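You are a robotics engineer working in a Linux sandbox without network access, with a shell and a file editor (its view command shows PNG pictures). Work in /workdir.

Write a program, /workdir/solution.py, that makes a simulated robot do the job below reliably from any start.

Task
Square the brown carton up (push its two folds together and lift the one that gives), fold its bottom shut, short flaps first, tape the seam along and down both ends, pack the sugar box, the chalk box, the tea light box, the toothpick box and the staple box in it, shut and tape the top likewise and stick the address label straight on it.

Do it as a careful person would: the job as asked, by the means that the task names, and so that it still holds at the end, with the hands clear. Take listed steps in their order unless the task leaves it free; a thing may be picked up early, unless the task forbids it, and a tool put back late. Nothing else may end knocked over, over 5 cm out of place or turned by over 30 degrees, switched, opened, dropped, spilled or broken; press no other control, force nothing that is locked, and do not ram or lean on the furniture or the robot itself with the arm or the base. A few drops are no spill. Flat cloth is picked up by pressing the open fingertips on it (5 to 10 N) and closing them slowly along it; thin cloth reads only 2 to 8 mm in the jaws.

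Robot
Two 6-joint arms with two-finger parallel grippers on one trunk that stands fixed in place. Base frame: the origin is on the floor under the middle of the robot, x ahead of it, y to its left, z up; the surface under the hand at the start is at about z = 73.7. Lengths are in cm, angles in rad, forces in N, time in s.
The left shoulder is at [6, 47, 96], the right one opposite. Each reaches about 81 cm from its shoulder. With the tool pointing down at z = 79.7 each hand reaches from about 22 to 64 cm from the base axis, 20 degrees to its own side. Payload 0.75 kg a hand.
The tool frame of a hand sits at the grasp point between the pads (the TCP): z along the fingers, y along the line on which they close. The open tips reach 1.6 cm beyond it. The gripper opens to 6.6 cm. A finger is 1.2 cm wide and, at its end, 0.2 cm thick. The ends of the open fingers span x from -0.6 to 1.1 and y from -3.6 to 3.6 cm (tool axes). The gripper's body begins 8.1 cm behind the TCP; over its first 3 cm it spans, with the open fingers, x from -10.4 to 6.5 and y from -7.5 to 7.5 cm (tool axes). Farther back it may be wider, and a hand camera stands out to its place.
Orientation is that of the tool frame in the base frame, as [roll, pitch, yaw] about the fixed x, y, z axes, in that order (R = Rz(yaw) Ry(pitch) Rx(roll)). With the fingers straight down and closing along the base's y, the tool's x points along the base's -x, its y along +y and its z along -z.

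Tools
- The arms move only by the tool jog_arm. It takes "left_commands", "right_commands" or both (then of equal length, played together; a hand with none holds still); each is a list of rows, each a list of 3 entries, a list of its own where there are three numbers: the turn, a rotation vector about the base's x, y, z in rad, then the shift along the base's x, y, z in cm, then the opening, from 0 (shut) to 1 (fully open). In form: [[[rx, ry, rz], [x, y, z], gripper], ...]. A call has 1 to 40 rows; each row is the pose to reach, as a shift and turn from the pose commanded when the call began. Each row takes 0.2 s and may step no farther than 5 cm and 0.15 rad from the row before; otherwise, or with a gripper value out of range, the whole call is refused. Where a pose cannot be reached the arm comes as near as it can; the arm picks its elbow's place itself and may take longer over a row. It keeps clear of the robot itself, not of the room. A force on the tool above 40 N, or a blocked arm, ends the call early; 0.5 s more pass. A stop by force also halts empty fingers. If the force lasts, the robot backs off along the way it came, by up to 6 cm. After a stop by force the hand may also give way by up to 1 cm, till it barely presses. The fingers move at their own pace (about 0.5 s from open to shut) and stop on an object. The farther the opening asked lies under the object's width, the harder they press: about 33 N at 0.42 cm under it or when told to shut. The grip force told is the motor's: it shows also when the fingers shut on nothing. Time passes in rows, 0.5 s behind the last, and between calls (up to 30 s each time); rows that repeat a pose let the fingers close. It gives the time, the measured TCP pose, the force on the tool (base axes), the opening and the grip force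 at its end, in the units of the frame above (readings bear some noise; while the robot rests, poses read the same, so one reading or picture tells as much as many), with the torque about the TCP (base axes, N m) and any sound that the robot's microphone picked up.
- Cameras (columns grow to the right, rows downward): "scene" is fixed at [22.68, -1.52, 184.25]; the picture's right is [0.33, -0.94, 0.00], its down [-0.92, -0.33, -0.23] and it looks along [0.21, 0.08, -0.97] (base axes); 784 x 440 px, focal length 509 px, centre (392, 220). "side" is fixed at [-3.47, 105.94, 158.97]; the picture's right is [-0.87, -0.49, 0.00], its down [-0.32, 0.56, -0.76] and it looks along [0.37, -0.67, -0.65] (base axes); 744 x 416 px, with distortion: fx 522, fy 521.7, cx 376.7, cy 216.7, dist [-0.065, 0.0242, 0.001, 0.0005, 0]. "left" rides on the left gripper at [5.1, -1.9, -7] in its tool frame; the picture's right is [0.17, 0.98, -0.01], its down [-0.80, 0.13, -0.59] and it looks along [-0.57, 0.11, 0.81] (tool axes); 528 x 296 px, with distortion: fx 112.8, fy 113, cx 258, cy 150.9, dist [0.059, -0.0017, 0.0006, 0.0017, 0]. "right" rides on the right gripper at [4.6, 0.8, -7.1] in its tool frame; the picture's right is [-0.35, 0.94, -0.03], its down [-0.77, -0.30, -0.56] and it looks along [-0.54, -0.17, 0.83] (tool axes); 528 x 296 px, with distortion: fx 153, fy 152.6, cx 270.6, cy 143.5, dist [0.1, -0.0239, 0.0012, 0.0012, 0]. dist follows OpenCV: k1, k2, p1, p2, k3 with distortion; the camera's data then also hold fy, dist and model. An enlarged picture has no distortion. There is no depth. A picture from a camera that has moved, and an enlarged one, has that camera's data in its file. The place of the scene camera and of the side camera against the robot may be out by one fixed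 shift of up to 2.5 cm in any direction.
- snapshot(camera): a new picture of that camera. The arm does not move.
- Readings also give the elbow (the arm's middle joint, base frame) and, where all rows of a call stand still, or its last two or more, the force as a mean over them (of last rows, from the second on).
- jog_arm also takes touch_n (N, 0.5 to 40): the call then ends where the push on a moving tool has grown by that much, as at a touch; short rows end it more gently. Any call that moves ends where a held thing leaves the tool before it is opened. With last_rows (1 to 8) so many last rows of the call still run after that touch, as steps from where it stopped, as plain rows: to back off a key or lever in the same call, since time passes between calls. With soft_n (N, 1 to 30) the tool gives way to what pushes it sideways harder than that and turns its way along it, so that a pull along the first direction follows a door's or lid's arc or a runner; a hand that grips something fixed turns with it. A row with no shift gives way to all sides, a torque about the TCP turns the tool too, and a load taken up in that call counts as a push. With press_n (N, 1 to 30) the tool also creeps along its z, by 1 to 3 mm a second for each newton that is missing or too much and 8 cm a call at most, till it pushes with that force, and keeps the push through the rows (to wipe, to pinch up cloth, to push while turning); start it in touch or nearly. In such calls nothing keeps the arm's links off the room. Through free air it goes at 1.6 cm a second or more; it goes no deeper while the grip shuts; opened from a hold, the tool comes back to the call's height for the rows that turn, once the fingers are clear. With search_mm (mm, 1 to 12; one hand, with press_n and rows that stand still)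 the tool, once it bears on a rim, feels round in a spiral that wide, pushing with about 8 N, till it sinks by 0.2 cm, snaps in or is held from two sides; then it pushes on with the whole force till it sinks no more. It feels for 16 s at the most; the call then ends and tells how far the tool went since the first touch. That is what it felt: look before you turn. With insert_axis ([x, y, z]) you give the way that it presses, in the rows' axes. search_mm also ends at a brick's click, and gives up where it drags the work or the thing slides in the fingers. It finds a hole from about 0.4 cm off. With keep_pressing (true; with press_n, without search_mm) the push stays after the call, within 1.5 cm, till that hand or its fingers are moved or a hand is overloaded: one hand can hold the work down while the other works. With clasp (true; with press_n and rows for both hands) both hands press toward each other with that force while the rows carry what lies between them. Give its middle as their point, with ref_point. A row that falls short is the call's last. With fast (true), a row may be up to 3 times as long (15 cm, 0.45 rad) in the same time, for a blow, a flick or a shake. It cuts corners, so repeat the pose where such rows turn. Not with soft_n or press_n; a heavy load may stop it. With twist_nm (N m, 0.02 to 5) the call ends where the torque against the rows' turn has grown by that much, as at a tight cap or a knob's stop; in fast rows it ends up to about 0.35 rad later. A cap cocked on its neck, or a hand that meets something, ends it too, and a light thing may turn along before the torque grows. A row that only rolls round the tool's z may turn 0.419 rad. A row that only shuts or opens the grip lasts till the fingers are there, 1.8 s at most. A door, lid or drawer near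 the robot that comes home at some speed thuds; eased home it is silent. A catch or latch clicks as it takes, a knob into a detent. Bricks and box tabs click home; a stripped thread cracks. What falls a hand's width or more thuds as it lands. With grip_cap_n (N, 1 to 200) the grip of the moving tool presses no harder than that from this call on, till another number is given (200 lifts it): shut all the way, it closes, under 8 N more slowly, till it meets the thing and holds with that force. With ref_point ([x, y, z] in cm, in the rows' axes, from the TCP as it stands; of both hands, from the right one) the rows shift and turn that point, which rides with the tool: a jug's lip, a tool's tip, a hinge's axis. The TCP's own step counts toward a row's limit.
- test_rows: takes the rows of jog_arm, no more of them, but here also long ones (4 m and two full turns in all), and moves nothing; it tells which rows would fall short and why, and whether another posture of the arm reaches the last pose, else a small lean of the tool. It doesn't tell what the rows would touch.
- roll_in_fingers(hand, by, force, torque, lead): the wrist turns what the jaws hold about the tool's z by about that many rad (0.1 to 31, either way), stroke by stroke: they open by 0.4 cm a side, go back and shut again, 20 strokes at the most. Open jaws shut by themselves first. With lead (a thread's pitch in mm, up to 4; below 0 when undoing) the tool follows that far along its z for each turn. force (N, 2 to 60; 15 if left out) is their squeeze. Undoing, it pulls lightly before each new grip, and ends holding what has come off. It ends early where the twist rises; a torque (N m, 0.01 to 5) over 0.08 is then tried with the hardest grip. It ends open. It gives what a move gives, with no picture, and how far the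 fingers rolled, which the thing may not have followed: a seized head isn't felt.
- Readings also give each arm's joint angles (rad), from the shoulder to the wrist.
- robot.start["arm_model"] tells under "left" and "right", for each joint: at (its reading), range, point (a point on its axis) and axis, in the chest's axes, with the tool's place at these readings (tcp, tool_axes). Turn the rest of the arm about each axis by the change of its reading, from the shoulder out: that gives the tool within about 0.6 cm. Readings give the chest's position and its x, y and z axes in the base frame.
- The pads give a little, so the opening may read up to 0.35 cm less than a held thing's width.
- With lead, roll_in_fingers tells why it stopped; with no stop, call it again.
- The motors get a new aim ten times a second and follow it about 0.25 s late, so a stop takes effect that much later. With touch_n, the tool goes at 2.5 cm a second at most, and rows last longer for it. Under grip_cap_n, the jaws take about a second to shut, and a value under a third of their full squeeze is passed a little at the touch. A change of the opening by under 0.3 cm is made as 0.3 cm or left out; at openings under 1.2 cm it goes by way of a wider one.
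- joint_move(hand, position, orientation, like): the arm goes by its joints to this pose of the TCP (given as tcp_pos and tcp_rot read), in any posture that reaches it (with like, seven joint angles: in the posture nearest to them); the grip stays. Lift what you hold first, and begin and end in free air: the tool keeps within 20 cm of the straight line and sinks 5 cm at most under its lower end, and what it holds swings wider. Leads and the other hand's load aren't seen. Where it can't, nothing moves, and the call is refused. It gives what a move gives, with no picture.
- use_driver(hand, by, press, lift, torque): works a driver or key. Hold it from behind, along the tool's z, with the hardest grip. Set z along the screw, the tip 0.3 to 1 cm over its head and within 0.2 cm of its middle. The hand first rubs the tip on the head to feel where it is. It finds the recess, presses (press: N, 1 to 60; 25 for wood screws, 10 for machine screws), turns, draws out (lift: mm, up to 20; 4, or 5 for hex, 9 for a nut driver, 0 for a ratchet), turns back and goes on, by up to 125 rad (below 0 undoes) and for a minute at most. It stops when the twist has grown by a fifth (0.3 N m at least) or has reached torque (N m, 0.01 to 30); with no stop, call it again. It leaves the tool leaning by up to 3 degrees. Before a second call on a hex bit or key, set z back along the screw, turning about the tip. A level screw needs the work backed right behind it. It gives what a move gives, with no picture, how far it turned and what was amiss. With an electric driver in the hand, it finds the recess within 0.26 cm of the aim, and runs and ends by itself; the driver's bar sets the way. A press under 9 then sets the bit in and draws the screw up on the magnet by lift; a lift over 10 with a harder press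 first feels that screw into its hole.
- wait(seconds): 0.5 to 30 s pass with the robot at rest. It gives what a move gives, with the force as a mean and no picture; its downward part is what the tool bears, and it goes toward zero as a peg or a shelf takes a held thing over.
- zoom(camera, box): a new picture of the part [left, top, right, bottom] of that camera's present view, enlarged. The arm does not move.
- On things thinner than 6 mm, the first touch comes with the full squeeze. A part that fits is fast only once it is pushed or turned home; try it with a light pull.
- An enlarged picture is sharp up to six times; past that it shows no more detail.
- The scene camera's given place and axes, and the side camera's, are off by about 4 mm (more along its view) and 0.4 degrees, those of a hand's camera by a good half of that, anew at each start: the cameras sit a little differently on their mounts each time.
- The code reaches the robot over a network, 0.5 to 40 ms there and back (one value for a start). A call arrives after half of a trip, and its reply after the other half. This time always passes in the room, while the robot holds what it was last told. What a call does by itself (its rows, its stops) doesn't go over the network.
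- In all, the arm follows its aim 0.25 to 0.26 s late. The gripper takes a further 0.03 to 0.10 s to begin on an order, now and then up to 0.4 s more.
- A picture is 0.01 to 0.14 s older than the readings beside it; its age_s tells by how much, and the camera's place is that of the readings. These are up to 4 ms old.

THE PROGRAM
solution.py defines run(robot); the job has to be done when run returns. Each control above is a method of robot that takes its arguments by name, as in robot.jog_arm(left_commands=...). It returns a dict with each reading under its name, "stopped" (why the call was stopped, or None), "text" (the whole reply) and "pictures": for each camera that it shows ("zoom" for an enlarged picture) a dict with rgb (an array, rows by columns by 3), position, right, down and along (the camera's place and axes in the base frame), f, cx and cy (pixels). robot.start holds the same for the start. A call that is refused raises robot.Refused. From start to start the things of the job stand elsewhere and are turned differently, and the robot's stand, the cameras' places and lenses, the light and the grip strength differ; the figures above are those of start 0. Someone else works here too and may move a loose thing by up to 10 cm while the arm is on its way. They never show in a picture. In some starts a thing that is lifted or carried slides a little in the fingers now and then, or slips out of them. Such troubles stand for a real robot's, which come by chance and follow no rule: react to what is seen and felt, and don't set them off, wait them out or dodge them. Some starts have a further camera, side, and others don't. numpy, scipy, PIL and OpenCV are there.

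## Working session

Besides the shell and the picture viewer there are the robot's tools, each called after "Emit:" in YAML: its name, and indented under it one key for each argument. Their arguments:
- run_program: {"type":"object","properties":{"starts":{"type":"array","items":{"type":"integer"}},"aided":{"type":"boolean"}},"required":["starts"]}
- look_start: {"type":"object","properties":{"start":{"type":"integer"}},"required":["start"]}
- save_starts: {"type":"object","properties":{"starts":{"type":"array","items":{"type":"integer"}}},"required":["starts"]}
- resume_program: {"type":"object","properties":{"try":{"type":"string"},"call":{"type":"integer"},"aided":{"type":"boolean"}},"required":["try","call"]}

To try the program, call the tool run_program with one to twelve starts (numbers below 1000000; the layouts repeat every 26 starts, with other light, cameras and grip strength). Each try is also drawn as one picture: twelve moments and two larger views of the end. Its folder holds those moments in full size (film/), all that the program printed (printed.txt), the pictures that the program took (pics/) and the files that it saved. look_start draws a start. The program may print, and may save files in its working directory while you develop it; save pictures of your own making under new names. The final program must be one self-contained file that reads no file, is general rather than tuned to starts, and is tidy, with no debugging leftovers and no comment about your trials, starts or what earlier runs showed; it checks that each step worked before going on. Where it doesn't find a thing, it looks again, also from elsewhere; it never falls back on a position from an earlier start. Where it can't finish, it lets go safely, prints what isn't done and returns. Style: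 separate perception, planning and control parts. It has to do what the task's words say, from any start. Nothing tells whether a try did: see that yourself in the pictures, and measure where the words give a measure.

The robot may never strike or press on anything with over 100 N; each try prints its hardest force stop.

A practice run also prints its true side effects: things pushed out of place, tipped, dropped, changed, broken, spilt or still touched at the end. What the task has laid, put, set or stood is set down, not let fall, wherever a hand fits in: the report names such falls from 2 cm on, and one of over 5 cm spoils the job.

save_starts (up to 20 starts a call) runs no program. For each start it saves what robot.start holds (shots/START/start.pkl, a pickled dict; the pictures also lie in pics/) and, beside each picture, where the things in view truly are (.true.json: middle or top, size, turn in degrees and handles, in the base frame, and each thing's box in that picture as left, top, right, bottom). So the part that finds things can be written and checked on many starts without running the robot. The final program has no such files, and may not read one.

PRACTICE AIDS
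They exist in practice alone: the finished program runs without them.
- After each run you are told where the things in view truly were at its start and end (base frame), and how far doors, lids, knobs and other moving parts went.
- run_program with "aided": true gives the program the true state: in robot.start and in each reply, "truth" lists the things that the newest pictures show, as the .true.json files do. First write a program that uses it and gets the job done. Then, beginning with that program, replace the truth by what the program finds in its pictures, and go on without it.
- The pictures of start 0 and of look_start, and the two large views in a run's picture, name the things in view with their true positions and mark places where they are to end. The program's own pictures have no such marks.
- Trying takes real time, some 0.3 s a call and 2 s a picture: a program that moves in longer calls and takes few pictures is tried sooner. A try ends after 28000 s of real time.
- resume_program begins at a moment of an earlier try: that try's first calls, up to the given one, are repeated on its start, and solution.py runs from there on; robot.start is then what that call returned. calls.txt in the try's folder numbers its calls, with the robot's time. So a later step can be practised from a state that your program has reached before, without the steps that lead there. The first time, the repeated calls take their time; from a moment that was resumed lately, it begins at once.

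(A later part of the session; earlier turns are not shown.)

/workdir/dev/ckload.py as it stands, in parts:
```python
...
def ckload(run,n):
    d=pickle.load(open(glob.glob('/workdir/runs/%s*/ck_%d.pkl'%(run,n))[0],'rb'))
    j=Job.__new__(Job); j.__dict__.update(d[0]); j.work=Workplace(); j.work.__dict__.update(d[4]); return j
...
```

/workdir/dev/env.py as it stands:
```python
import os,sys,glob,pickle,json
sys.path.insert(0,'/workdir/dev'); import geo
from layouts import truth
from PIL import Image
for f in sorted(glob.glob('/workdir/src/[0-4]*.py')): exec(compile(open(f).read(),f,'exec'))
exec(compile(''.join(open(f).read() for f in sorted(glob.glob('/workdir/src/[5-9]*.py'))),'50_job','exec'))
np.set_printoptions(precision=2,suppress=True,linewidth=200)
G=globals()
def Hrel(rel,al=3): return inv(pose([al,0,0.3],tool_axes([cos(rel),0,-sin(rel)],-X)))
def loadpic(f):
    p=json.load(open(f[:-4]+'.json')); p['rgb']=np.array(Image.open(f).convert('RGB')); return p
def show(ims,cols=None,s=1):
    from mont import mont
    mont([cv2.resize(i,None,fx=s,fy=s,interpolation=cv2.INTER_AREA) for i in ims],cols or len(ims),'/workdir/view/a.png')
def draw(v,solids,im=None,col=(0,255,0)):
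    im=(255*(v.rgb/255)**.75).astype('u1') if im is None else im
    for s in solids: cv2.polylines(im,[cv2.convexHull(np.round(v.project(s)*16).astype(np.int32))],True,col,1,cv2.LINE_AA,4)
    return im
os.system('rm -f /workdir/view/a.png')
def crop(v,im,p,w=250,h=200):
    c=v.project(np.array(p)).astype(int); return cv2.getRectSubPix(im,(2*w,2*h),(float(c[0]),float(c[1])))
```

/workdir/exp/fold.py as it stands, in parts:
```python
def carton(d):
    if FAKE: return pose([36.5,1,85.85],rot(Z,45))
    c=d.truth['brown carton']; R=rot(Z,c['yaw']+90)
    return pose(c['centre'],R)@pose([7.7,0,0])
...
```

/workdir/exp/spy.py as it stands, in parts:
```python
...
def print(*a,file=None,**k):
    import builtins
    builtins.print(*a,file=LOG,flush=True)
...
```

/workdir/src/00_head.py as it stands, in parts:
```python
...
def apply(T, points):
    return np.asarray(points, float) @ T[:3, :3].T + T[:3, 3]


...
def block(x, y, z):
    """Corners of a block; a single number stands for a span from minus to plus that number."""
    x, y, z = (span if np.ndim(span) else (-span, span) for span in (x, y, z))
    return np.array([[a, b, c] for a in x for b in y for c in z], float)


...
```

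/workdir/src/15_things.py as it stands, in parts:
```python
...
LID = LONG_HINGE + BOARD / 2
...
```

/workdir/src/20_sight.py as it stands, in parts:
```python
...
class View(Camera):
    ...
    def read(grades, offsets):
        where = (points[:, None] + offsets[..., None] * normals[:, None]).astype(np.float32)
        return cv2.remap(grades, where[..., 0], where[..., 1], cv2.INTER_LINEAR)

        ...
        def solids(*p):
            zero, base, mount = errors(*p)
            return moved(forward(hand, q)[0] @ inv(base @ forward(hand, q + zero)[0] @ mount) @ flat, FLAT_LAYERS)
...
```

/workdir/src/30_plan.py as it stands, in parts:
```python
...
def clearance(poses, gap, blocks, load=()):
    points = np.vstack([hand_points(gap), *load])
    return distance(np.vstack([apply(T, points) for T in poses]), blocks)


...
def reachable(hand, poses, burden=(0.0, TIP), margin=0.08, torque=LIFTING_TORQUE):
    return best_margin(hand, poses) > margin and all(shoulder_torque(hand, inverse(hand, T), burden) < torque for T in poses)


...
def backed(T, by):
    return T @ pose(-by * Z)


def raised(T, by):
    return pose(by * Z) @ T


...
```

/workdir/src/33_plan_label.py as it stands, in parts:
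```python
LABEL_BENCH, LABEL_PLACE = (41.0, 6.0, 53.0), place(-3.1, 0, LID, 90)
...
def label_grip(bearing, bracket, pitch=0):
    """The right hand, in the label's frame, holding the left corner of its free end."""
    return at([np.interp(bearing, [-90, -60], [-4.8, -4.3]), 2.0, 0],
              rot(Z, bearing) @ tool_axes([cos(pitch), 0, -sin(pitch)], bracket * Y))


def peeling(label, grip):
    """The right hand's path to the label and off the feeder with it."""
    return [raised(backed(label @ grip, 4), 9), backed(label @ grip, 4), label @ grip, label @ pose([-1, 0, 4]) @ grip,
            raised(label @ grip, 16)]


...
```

```bash
cd /workdir && wc -l src/*.py && cat src/33_plan_label.py && cat dev/ckload.py
```

```text
   192 src/00_head.py
    32 src/05_arm.py
    63 src/15_things.py
   394 src/20_sight.py
   383 src/30_plan.py
    56 src/31_plan_pack.py
   178 src/32_plan_tape.py
    40 src/33_plan_label.py
   198 src/40_arms.py
   253 src/50_job.py
   294 src/51_job_carton.py
   229 src/52_job_tape.py
    50 src/54_job_pack.py
    52 src/56_job_label.py
    89 src/58_job_run.py
  2503 total


LABEL_BENCH, LABEL_PLACE = (41.0, 6.0, 53.0), place(-3.1, 0, LID, 90)
DROOP = pose([-0.2, 0, -1.4], rot(X, 11) @ rot(Y, 19))  # how the label hangs from its corner


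def label_grip(bearing, bracket, pitch=0):
    """The right hand, in the label's frame, holding the left corner of its free end."""
    return at([np.interp(bearing, [-90, -60], [-4.8, -4.3]), 2.0, 0],
              rot(Z, bearing) @ tool_axes([cos(pitch), 0, -sin(pitch)], bracket * Y))


def peeling(label, grip):
    """The right hand's path to the label and off the feeder with it."""
    return [raised(backed(label @ grip, 4), 9), backed(label @ grip, 4), label @ grip, label @ pose([-1, 0, 4]) @ grip,
            raised(label @ grip, 16)]


def label_grips(work, carton):
    """The grip that takes the label, and the same grip with the hand level, which lays it on the carton."""
    blocks, body = work.solids("gun", "carton", "feeder"), [apply(carton, block(8, 11, LID))]
    for pitch, bearing, bracket in product((10, 15, 20), (-60, -75, -90, -45), (1, -1)):
        grip, level = label_grip(bearing, bracket, pitch), label_grip(bearing, bracket)
        taking, laying = peeling(work.label, grip), [raised(backed(carton @ LABEL_PLACE @ level, back), 1.4) for back in (0, 4)]
        if reachable("right", taking) and reachable("right", laying) \
                and min(clearance(taking, 0.0, blocks + body), clearance(laying, 0.0, blocks + work.feeder)) > 1:
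            return grip, level
    raise Halt("the label is out of reach")


def label_room(work, carton, goal):
    """Where the carton and the right hand will pass till the label is on."""
    poses = sliding(work, "right", carton, goal)[1:-1:3] + peeling(work.label, label_grips(work, goal)[0])[1:3]
    return [apply(blend(carton, goal, share), block(9, 12, LID))
            for share in (0.3, 0.6, 1)] + [part for T in poses for part in moved(T, hand_solids(3))]


def dabbing(x, up):
    """The left hand over a place along the laid label."""
    return at([x, 0, up], tool_axes([-sin(25), 0, -cos(25)], -X), [-0.6, 0, 1.6])
exec(open('/workdir/dev/env.py').read())
def ckload(run,n):
    d=pickle.load(open(glob.glob('/workdir/runs/%s*/ck_%d.pkl'%(run,n))[0],'rb'))
    j=Job.__new__(Job); j.__dict__.update(d[0]); j.work=Workplace(); j.work.__dict__.update(d[4]); return j
def pview(run,n=None):
    f=sorted(glob.glob('/workdir/runs/%s*/p%s.pkl'%(run,'*' if n is None else '%04d'%n)))[-1]; d=pickle.load(open(f,'rb')); v=View(*d[:3]); v.d=d
    return v.hide(d[6]) if d[2] is not None else v
```

```bash
cd /workdir && cat src/56_job_label.py src/58_job_run.py && cat exp/m2.py && cat dev/b.sh dev/final.sh
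```

```text
    # Labelling

    def peel_label(self):
        """Takes the label off the feeder. Returns the tool's pose in the frame of the label as it will be laid."""
        arms, work = self.arms, self.work
        self.look_over_table()
        work.label = self.seek("label", lambda view: find_label(view, work.table))
        grip, level = label_grips(work, self.carton)
        path, arms.gap["right"] = peeling(work.label, grip), 3.0
        self.travel(right=path)
        arms.go("right", path[1], speed=8)
        arms.settle("right")
        arms.go("right", path[2], speed=4)
        arms.go("right", gap=0, hold=4, grip_cap_n=200)
        arms.go("right", path[3:], speed=4)
        return level

    def show_label(self, level):
        """Brings the label over the carton. Returns the tool's pose in the label's frame, or None if it isn't in the fingers."""
        arms, over = self.arms, raised(self.carton @ LABEL_PLACE, 7)
        arms.go("right", gap=0, hold=2)
        self.travel(right=[raised(over @ level, 6), raised(over @ level, -6)], load=[apply(inv(level) @ DROOP, LABEL)])
        arms.go("right", over @ level, speed=6)
        arms.settle("right")
        self.see_carton(SHUT)
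        seen = fit_label(self.sight.look([apply(over, LABEL)], 4, 0.08), over @ DROOP)
        if seen is None:
            return None
        return inv(place(*seen[:2, 3], over[2, 3], heading(seen[:3, 1]) - 90)) @ over @ level

    def lay_label(self, hold):
        """Lays the label along the seam, holds it while the fingers slide out, and presses it down. Returns where it is seen then."""
        def dab(x, gap):
            arms.go("left", [raised(arms.aim["left"], 1.5), label @ dabbing(x, 1.5)], gap=gap, push=0 * Z, speed=6)
            arms.go("left", label @ dabbing(x, -0.2), push=-10 * Z, speed=4, hold=1)

        arms, label = self.arms, self.carton @ LABEL_PLACE
        arms.go("right", [label @ pose([x, 0, up]) @ hold for x, up in ((0.4, 3.5), (0, 1.4))], speed=3)
        arms.gap["left"] = 0.0
        self.travel(left=[label @ dabbing(4, 6), label @ dabbing(-5, 0)])
        for x in (3.9, 2.6):
            dab(x, 0.0)
        arms.shift("right", 0.7 * Z, gap=1.5, hold=3, speed=2)
        arms.go("right", [backed(arms.aim["right"], 4), raised(backed(arms.aim["right"], 5), 6)], speed=3)
        self.park("right")
        for gap, x in product((0.0, 5.0), np.linspace(4.6, -4.6, 6)):
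            dab(x, gap)
        arms.shift("left", 6 * Z, push=0 * Z)
        self.park()
        self.see_carton(SHUT)
        return fit_label(self.sight.look(self.work.carton, 2, 0.08), self.carton @ LABEL_PLACE)

    # The steps of the job, in their order

    def calibrate(self):
        """Learns where the hands truly are, and where the scene camera is, from views of the flat carton."""
        arms = self.arms
        self.survey()
        for hand in HANDS:
            found = first((found for found in map(self.measure_arm, [hand] * 3) if found),
                          f"the {hand} arm could not be measured")
            arms.zero[hand], arms.base[hand], arms.mount[hand] = found
            arms.aim[hand] = arms.pose(hand)
        middle = pose(np.mean([SHOULDER[hand] - apply(arms.base[hand], SHOULDER[hand]) for hand in HANDS], axis=0))
        self.sight.correction, self.work.table = middle, self.work.table + middle[2, 3]
        for hand in HANDS:
            arms.base[hand], arms.aim[hand] = middle @ arms.base[hand], middle @ arms.aim[hand]
        self.survey()
        self.gun_home = self.work.gun

    def square_up(self):
        def attempt():
            self.open_carton(next(heights))
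            self.overbend()

        heights = cycle(((0.24, 0.8), (0.38, 0.9), (0.3, 0.68)))
        self.persist(attempt, self.survey, 8)

    def shut_bottom(self):
        self.stand_up()
        self.fold_flaps(0)

    def tape_bottom(self):
        self.tape(lambda: bench_room(self.work.table))

    def fill(self):
        self.persist(self.lay_down, lambda: self.see_carton(SHUT))
        self.stand_up()
        self.persist(self.splay_near_flap, lambda: self.see_carton((0, 0, -SPLAY / 2, 0)))
        self.centre_carton((0, 0, -SPLAY, 0))
        self.pack()

    def shut_top(self):
        self.see_carton((0, 0, -SPLAY, 0))
        self.fold_flaps(SPLAY)

    def tape_top(self):
        goal = place(*LABEL_BENCH[:2], self.carton[2, 3], LABEL_BENCH[2])
        self.tape(lambda: label_room(self.work, self.carton, goal))
        self.persist(lambda: self.slide_carton(goal, SHUT), lambda: self.see_carton(SHUT))

    def stick_label(self):
        hold = level = seen = None
        for _ in range(5):
            if hold is None:
                level = self.persist(self.peel_label)
            elif (seen := self.lay_label(hold)) is not None:
                break
            hold = self.show_label(level)
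        check(seen is not None, "the label did not stay on the carton")
        check(abs(wrap(heading(seen[:3, 0]) - heading(self.carton[:3, 1]))) < 5, "the label does not lie straight")

    def return_gun(self):
        """Brings the gun back to where it was at the start, unless it lies there."""
        for _ in range(5):
            if travel_time(self.locate_gun() @ GUN_MIDDLE, self.gun_home @ GUN_MIDDLE, 2.5, 12) < 1:
                return
            self.persist(lambda: self.slide_gun([self.gun_home]) or self.free_gun() or self.move_gun(), self.locate_gun)
        raise Halt("the tape gun is not back in its place")


STEPS = {"find the things": Job.calibrate, "square the carton up": Job.square_up, "fold the bottom shut": Job.shut_bottom,
         "tape the bottom": Job.tape_bottom, "pack the boxes": Job.fill, "fold the top shut": Job.shut_top,
         "tape the top": Job.tape_top, "stick the label on": Job.stick_label, "put the tape gun back": Job.return_gun}


def run(robot):
    job, undone = Job(robot), list(STEPS)
    try:
        while undone:
            STEPS[undone[0]](job)
            undone.pop(0)
        print("The carton is packed, taped and labelled.")
    except Halt as failure:
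        job.let_go()
        if job.gun_home is not None:
            with suppress(Halt):
                job.return_gun()
                undone.pop()
        print(f"Stopped: {failure}. Not done: {', '.join(undone) or 'nothing'}.")
def steps(j,start=0):
    for n,f in list(STEPS.items())[start:]: f(j); ck(f.__name__)
    t=SPY.truth.get('address label'); keep(j.look_over_table(),'end')
    if t: log('label',apply(inv(j.carton),t['centre']),wrap(t['yaw']-SPY.truth['brown carton']['yaw'],90),t['foot_top_z'])
def main(robot): steps(begin(robot)); legs()
#!/bin/bash
# b.sh mainfile : build dev solution from src + spy
cd /workdir; cat src/*.py exp/spy.py "$@" > solution.py; python3 -m py_compile solution.py
#!/bin/bash
cd /workdir; cat src/*.py > solution.py; python3 -m py_compile solution.py && python3 - <<'P'
import re,ast,collections
s=open('/workdir/solution.py').read(); c=collections.Counter(re.findall(r'\w+',s)); t=ast.parse(s)
names={n.name for n in ast.walk(t) if isinstance(n,(ast.FunctionDef,ast.ClassDef))}|{n.id for n in ast.walk(t) if isinstance(n,ast.Name) and isinstance(n.ctx,ast.Store)}|{a.asname or a.name for n in ast.walk(t) if isinstance(n,(ast.Import,ast.ImportFrom)) for a in n.names}|{n.attr for n in ast.walk(t) if isinstance(n,ast.Attribute) and isinstance(n.ctx,ast.Store)}
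print('unused',[n for n in names if c[n]<2 and n!='run'])
for f in ast.walk(t):
    if isinstance(f,ast.FunctionDef):
        st={n.id for n in ast.walk(f) if isinstance(n,ast.Name) and isinstance(n.ctx,ast.Store)}|{a.arg for a in f.args.args}; ld={n.id for n in ast.walk(f) if isinstance(n,ast.Name) and isinstance(n.ctx,ast.Load)}
        if st-ld-{'_','self'}: print('local',f.name,st-ld-{'_','self'})
L=s.split('\n'); print(len(L),'lines; over 140:',sum(len(l)>140 for l in L),'max',max(map(len,L)),'; 3 blank lines:',len(re.findall(r'\n\n\n\n',s)), '; short gaps:',re.findall(r'[^\n]\n\n?(?=((?:def|class) \w+))',s))
P
```

```bash
cd /workdir && cat src/00_head.py src/05_arm.py src/15_things.py
```

```text
"""Squares up a flat carton, folds and tapes its bottom, packs five boxes in it, folds and tapes its top and labels it.

Lengths are in cm and forces in N. Joint angles are in rad, all other angles in degrees.
A pose is a 4 x 4 matrix, and a solid is an array of the corners of a convex body.
"""
import re
from contextlib import suppress
from functools import lru_cache, partial
from itertools import cycle, islice, product

import cv2
import numpy as np
from scipy import ndimage, optimize
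from scipy.spatial.transform import Rotation

# ====================================================================================================
# Geometry
# ====================================================================================================

X, Y, Z = np.eye(3)
HANDS = ("left", "right")
SIDE = {"left": 1, "right": -1}


class Halt(Exception):
    """A step has failed."""


def both(each):
    return {hand: each(hand) for hand in HANDS}


def unit(v):
    v = np.asarray(v, float)
    return v / np.linalg.norm(v, axis=-1, keepdims=True)


def rot(axis, degrees):
    return Rotation.from_rotvec(unit(axis) * np.radians(degrees)).as_matrix()


def rotvec(R):
    return Rotation.from_matrix(R[:3, :3]).as_rotvec()


def pose(p=(0, 0, 0), R=np.eye(3)):
    T = np.eye(4)
    T[:3, :3], T[:3, 3] = R, p
    return T


def nudged(x, y, z, *degrees):
    return pose([x, y, z], Rotation.from_rotvec(np.radians(degrees)).as_matrix())


def inv(T):
    return pose(-T[:3, :3].T @ T[:3, 3], T[:3, :3].T)


def apply(T, points):
    return np.asarray(points, float) @ T[:3, :3].T + T[:3, 3]


def blend(A, B, s):
    turn = Rotation.from_rotvec(s * rotvec(B[:3, :3] @ A[:3, :3].T)).as_matrix()
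    return pose(A[:3, 3] + s * (B[:3, 3] - A[:3, 3]), turn @ A[:3, :3])


def travel_time(A, B, speed, turn):
    return max(np.linalg.norm(B[:3, 3] - A[:3, 3]) / speed, np.degrees(np.linalg.norm(rotvec(B[:3, :3] @ A[:3, :3].T))) / turn)


def apart(A, B):
    return np.linalg.norm(A[:3, 3] - B[:3, 3])


def tool_axes(fingers, bracket):
    """Tool orientation from the way the fingers point and the side on which the camera bracket stands out."""
    z = unit(fingers)
    x = -unit(np.asarray(bracket, float) - z * np.dot(z, bracket))
    return np.column_stack([x, np.cross(z, x), z])


def cos(degrees):
    return np.cos(np.radians(degrees))


def sin(degrees):
    return np.sin(np.radians(degrees))


def place(x, y, z, yaw):
    return pose([x, y, z], rz(np.radians(yaw)))


def heading(direction):
    return np.degrees(np.arctan2(direction[1], direction[0]))


def wrap(degrees, period=360):
    return (degrees + period / 2) % period - period / 2


def block(x, y, z):
    """Corners of a block; a single number stands for a span from minus to plus that number."""
    x, y, z = (span if np.ndim(span) else (-span, span) for span in (x, y, z))
    return np.array([[a, b, c] for a in x for b in y for c in z], float)


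def moved(T, solids):
    return [apply(T, solid) for solid in solids]


def drum(centre, radius, z):
    return np.array([[centre[0] + radius * cos(a), centre[1] + radius * sin(a), c] for a in range(0, 360, 15) for c in z])


# ====================================================================================================
# The arms
# ====================================================================================================

SHOULDER = {"left": np.array([6.0, 47.0, 96.0]), "right": np.array([6.0, -47.0, 96.0])}
MIRROR = {"left": np.array([-1, 1, 1, -1, 1, -1]), "right": np.ones(6)}
UPPER_ARM, FOREARM, HAND_LENGTH = np.array([5.955, 0.0, 30.0]), 30.0, 19.97
JOINT_LOW = np.array([-3.054, -1.815, 0.035, -3.054, -1.832, -3.054])
JOINT_HIGH = np.array([3.054, 1.221, 3.106, 3.054, 2.199, 3.054])
FLANGE = np.array([[0.0, 0, 1], [0, 1, 0], [-1, 0, 0]])


def rx(a):
    return np.array([[1, 0, 0], [0, np.cos(a), -np.sin(a)], [0, np.sin(a), np.cos(a)]])


def ry(a):
    return np.array([[np.cos(a), 0, np.sin(a)], [0, 1, 0], [-np.sin(a), 0, np.cos(a)]])


def rz(a):
    return np.array([[np.cos(a), -np.sin(a), 0], [np.sin(a), np.cos(a), 0], [0, 0, 1]])


def forward(hand, q):
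    """Tool pose, elbow and wrist for six joint angles (signs as on the right arm)."""
    elbow = SHOULDER[hand] + rz(q[0]) @ ry(q[1]) @ UPPER_ARM
    R = rz(q[0]) @ ry(q[1] + q[2] - np.pi / 2)
    wrist = elbow + R[:, 0] * FOREARM
    R = R @ rx(q[3]) @ ry(q[4]) @ rx(q[5])
    return pose(wrist + R[:, 0] * HAND_LENGTH, R @ FLANGE), elbow, wrist


def inverse(hand, T, near=None):
    """Elbow-up joint angles for a tool pose, nearest to a posture; None where it is too far."""
    d = T[:3, 3] - T[:3, 2] * HAND_LENGTH - SHOULDER[hand]
    span, upper = np.linalg.norm(d), np.linalg.norm(UPPER_ARM)
    if not 5 < span < upper + FOREARM:
        return None
    rise = np.arctan2(d[2], np.hypot(d[0], d[1]))
    at_shoulder = np.arccos((upper ** 2 + span ** 2 - FOREARM ** 2) / (2 * upper * span))
    at_wrist = np.arccos((FOREARM ** 2 + span ** 2 - upper ** 2) / (2 * FOREARM * span))
    q0, q1 = np.arctan2(d[1], d[0]), np.arctan2(UPPER_ARM[2], UPPER_ARM[0]) - rise - at_shoulder
    pitch = at_wrist - rise
    W = (rz(q0) @ ry(pitch)).T @ T[:3, :3] @ FLANGE.T
    q3, q4, q5 = np.arctan2(W[1, 0], -W[2, 0]), np.arccos(np.clip(W[0, 0], -1, 1)), np.arctan2(W[0, 1], W[0, 2])
    q = np.array([q0, q1, pitch - q1 + np.pi / 2, q3, q4, q5])
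    if near is None:
        return q
    both = np.array([q, q * [1, 1, 1, 1, -1, 1] + [0, 0, 0, np.pi, 0, np.pi]])
    both = near + (both - near + np.pi) % (2 * np.pi) - np.pi
    return both[np.argmin(np.abs(both - near).sum(axis=1))]


def joint_margins(hand, poses, q):
    """The least room, in rad, that each joint keeps from its limits and from a straight elbow or wrist along a path."""
    least = np.full(6, np.inf)
    for T in poses:
        options = postures(hand, T)
        if not options:
            return -np.full(6, np.inf)
        q = q + (options[int(q[4] < 0)] - q + np.pi) % (2 * np.pi) - np.pi
        bends = [np.inf, np.inf, q[2] - 0.35, np.inf, min(abs(q[4]) - 0.1, 3 * abs(q[4]) - 0.45), np.inf]
        least = np.min([least, q - JOINT_LOW, JOINT_HIGH - q, bends], axis=0)
    return least


def postures(hand, T):
    """The joint angles that give a tool pose, with the wrist bent either way."""
    q = inverse(hand, T)
    return [] if q is None else [q, (q * [1, 1, 1, 1, -1, 1] + [0, 0, 0, np.pi, 0, np.pi] + np.pi) % (2 * np.pi) - np.pi]


def best_margin(hand, poses):
    return max((joint_margins(hand, poses, q).min() for q in postures(hand, poses[0])), default=-np.inf)


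TIP = np.array([0.25, 0.0, 1.6])
FULL_OPENING = 6.6
JOINT_STIFFNESS = np.array([72.0, 360.0, 400.0, 100.0, 150.0, 60.0])  # N m / rad
JOINT_SAG = np.array([0.0, 2.75, 1.9, 10.0, 2.5, 15.0]) * 1e-3  # rad / N m of the arm's own weight
JOINT_DRAG = np.array([2.5, 1.5, 2.0, 2.5, 3.0, 2.0]) * 1e-3  # rad
JOINT_DRAG_UNDER_LOAD = np.array([0.0, 1.6, 1.6, 0.0, 0.0, 0.0]) * 1e-3  # rad / N m


def at(point, R, held=TIP):
    """Tool pose that puts a point of the tool, by default the fingertips, at a place."""
    return pose(np.asarray(point, float) - R @ held, R)


def joint_torques(hand, q, push=0 * Z, contact=TIP, burden=(0.0, TIP)):
    """The torques with which the joints bear the arm itself, and a burden and a push."""
    T, elbow, wrist = forward(hand, q)
    shoulder, forearm = SHOULDER[hand], rz(q[0]) @ ry(q[1] + q[2] - np.pi / 2)
    axes = np.array([Z, forearm[:, 1], forearm[:, 1], forearm[:, 0], (forearm @ rx(q[3]))[:, 1], T[:3, 2]])
    pivots = np.array([shoulder, shoulder, elbow, wrist, wrist, wrist])

    def torques(point, force, last=5):
        return np.sum(np.cross(point - pivots, force) * axes, axis=1) / 100 * (np.arange(6) <= last)

    own = (torques((shoulder + elbow) / 2, 7.8 * Z, 1) + torques((elbow + wrist) / 2, 6.9 * Z, 2)
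           + torques(apply(T, [-1, 0, -12]), 9.8 * Z))
    return own, torques(apply(T, contact), push) + torques(apply(T, burden[1]), burden[0] * Z)


def shoulder_torque(hand, q, burden):
    return abs(sum(joint_torques(hand, q, burden=burden))[1])


# ====================================================================================================
# The things of the job
# ====================================================================================================

# Boxes have their frame in their middle, x along their length.
BOXES = {"sugar box": ((10.5, 5.0, 3.6), "orange"), "tea light box": ((8.2, 4.2, 3.4), "red"),
         "toothpick box": ((7.0, 4.8, 3.4), "yellow"), "chalk box": ((8.8, 5.2, 2.2), "green"),
         "staple box": ((6.6, 4.0, 2.6), "blue")}

# The tape gun has its frame in the handle's middle, x toward the roller and z away from the side plate.
GUN_HEIGHT, GUN_MIDDLE, ROLLER, ROLLER_RADIUS = 2.9, pose([9.35, 1.75, 0]), np.array([23.55, -3.35, 0.0]), 1.15
GUN_BOSS = np.array([13.0, 2.5, 2.4])
GUN_HANDLE, GUN_ROLL = block((-6, 6.9), 1.05, 1.6), drum(GUN_BOSS, 5.5, (-2.4, 2.4))
GUN_HUB, GUN_ROLLER = drum(GUN_BOSS, 3.75, (2.4,)), drum(ROLLER, ROLLER_RADIUS, (-2.6, 2.6))
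GUN_PLATE = np.array([[x, y, -2.75] for x, y in ((6, -1.2), (6, 1.2), (13, 5.5), (24, -2.3), (24, -4.4))])
GUN_BLOCKS = [block((-6, 6), 1.1, 1.6), block((6, 8), 1.3, 2.9), block((18, 24.7), (-4.5, 1), 2.9),
              *(apply(place(*GUN_BOSS[:2], 0, yaw), block(5.4, 2.2, 2.9)) for yaw in range(0, 180, 45))]

# The label's frame is in its middle, x from its free end into the feeder.
LABEL, LABEL_HEIGHT, FEEDER = block(5.7, 3.8, 0.0), 7.55, block((-2.6, 7.7), 6.3, (-7.5, -0.1))
LABEL_END = block((-5.7, -2.6), 3.8, (-0.4, 0.1))

# The carton's frame is in its middle, y along the seam and z toward the flaps that are being worked on.
HALF_WIDTH, HALF_LENGTH, LONG_HINGE, SHORT_HINGE, FLAP, BOARD = 7.5, 10.5, 5.05, 4.65, 7.6, 0.4
LID = LONG_HINGE + BOARD / 2
OPEN, FOLDED, SHUT = (0, -8, 0, -8), (50, 85, 50, 85), (90, 90, 90, 90)  # angles of the four flaps
FLAT_CARTON = block(12.7, 17.8, (0.0, 1.3))
FLAT_LAYERS = [block(12.7, (-3, 17.8), (0, 0.4)), block(12.3, (-17.8, -3), (0.25, 0.65)),
               block(12.3, (3, 17.8), (0.6, 1.0)), block(12.7, (-17.8, 3), (0.9, 1.3))]

# The gripper's rail, body, bracket, camera and wrist in the tool frame, and the platform that the arms stand on.
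HAND_BODY = [block(1.8, 7.5, (-10, -7.6)), block(3.2, 4, (-10, -7.6)), block((-10.6, 1.5), 2.5, (-14, -10)),
             block((3.9, 6.8), 2.7, (-9, -6.7)), block(3, 3, (-23, -14))]
PLATFORM = block((-20, 17.5), 62, (60, 83.6))
ARM_MOUNTS = [block(9.5, 9.5, (-12.4, 4)) + SHOULDER[hand] for hand in HANDS]


def hand_solids(gap):
    finger = block(1, (0, 1), (-7.6, 1.6)) * np.tile([[3.3, 3.0, 1], [0.85, 0.25, 1]], (4, 1)) + [0.25, gap / 2, 0]
    return [finger, finger * [1, -1, 1], *HAND_BODY]


def arm_solids(hand, q, gap):
    T, elbow, wrist = forward(hand, q)
    links = [apply(pose(elbow, tool_axes(end - elbow, rz(q[0]) @ Y)), block(3.5, 3, (-3, 32))) for end in (SHOULDER[hand], wrist)]
    return moved(T, hand_solids(gap)) + links


def box_corners(name):
    return block(*np.array(BOXES[name][0]) / 2)


def carton_panels(upper=(0, 0, 0, 0), lower=True, shear=0.0):
    """Walls and flaps of the opened carton. upper: how far the flaps at +x, +y, -x and -y are folded in, in degrees."""
    panels = []
    for side, angle in enumerate(upper):
        out, half, hinge = (HALF_LENGTH, HALF_WIDTH, SHORT_HINGE) if side % 2 else (HALF_WIDTH, HALF_LENGTH, LONG_HINGE)
        wall = block((out, out + BOARD), half + BOARD / 2, (-hinge - FLAP * lower, hinge))
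        flap = apply(pose([out, 0, hinge], ry(-np.radians(angle))), block((0, BOARD), half - 0.3, (0, FLAP)))
        panels += [panel @ rz(side * np.pi / 2).T @ [[cos(shear), sin(shear), 0], [0, 1, 0], [0, 0, 1]] for panel in (wall, flap)]
    return panels
```

```bash
cd /workdir && cat > /tmp/a.py <<'E'
exec(open('/workdir/dev/ckload.py').read())
j=ckload('132_start33',681); w=j.work
print(w.label.round(2), j.carton.round(2))
blocks, body = w.solids("gun", "carton", "feeder"), [apply(j.carton, block(8, 11, LID))]
for pitch, bearing, bracket in product((10, 15, 20), (-60, -75, -90, -45), (1, -1)):
    grip, level = label_grip(bearing, bracket, pitch), label_grip(bearing, bracket)
    taking, laying = peeling(w.label, grip), [raised(backed(j.carton @ LABEL_PLACE @ level, back), 1.4) for back in (0, 4)]
    print(pitch,bearing,bracket,[reachable('right',[T]) for T in taking],reachable('right',taking),reachable('right',laying),round(clearance(taking,0.0,blocks+body),1),round(clearance(laying,0.0,blocks+w.feeder),1))
E
python3 /tmp/a.py; ls runs/132_start33*/ | head -40
```

```text
[[  1.    -0.01   0.    29.24]
 [  0.01   1.     0.   -58.3 ]
 [  0.     0.     1.    82.03]
 [  0.     0.     0.     1.  ]] [[ 0.6  -0.8   0.   40.68]
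 [ 0.8   0.6   0.    5.84]
 [ 0.    0.    1.   79.93]
 [ 0.    0.    0.    1.  ]]
10 -60 1 [True, True, True, True, True] True True -3.7 4.6
10 -60 -1 [True, True, True, True, True] True True -8.1 4.6
10 -75 1 [True, True, True, True, True] True True -2.1 4.6
10 -75 -1 [True, True, True, True, True] True True -6.2 4.6
10 -90 1 [True, True, True, True, True] True True 0.3 3.5
10 -90 -1 [True, True, True, True, True] True True -3.0 4.5
10 -45 1 [np.False_, True, True, np.False_, np.False_] False True -7.2 4.6
10 -45 -1 [np.False_, True, True, np.False_, np.False_] False True -8.0 4.6
15 -60 1 [True, True, True, True, True] True True -3.7 4.6
15 -60 -1 [True, True, True, True, True] True True -7.3 4.6
15 -75 1 [True, True, True, True, True] True True -1.7 4.6
15 -75 -1 [True, True, True, True, True] True True -6.2 4.6
15 -90 1 [True, True, True, True, True] True True 0.3 3.5
15 -90 -1 [True, True, True, True, True] True True -3.0 4.5
15 -45 1 [np.False_, True, True, np.False_, True] False True -7.2 4.6
15 -45 -1 [np.False_, True, True, np.False_, True] False True -7.5 4.6
20 -60 1 [True, True, True, True, True] True True -3.6 4.6
20 -60 -1 [True, True, True, True, True] True True -7.5 4.6
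20 -75 1 [True, True, True, True, True] True True -1.3 4.6
20 -75 -1 [True, True, True, True, True] True True -6.3 4.6
20 -90 1 [True, True, True, True, True] True True 0.3 3.5
20 -90 -1 [True, True, True, True, True] True True -3.0 4.5
20 -45 1 [np.False_, True, True, np.False_, True] False True -7.2 4.6
20 -45 -1 [np.False_, np.False_, np.False_, np.False_, True] False True -7.5 4.6
calls.txt
ck_157.pkl
ck_216.pkl
ck_308.pkl
ck_520.pkl
ck_570.pkl
ck_681.pkl
ck_72.pkl
film
film.png
log.txt
p0009.pkl
p0012.pkl
p0015.pkl
p0018.pkl
p0021.pkl
p0025.pkl
p0028.pkl
p0031.pkl
p0034.pkl
p0038.pkl
p0041.pkl
p0044.pkl
p0047.pkl
p0050.pkl
p0054.pkl
p0057.pkl
p0060.pkl
p0063.pkl
p0066.pkl
p0072.pkl
p0075.pkl
p0093.pkl
p0097.pkl
p0122.pkl
p0125.pkl
p0157.pkl
p0169.pkl
p0180.pkl
p0191.pkl
```

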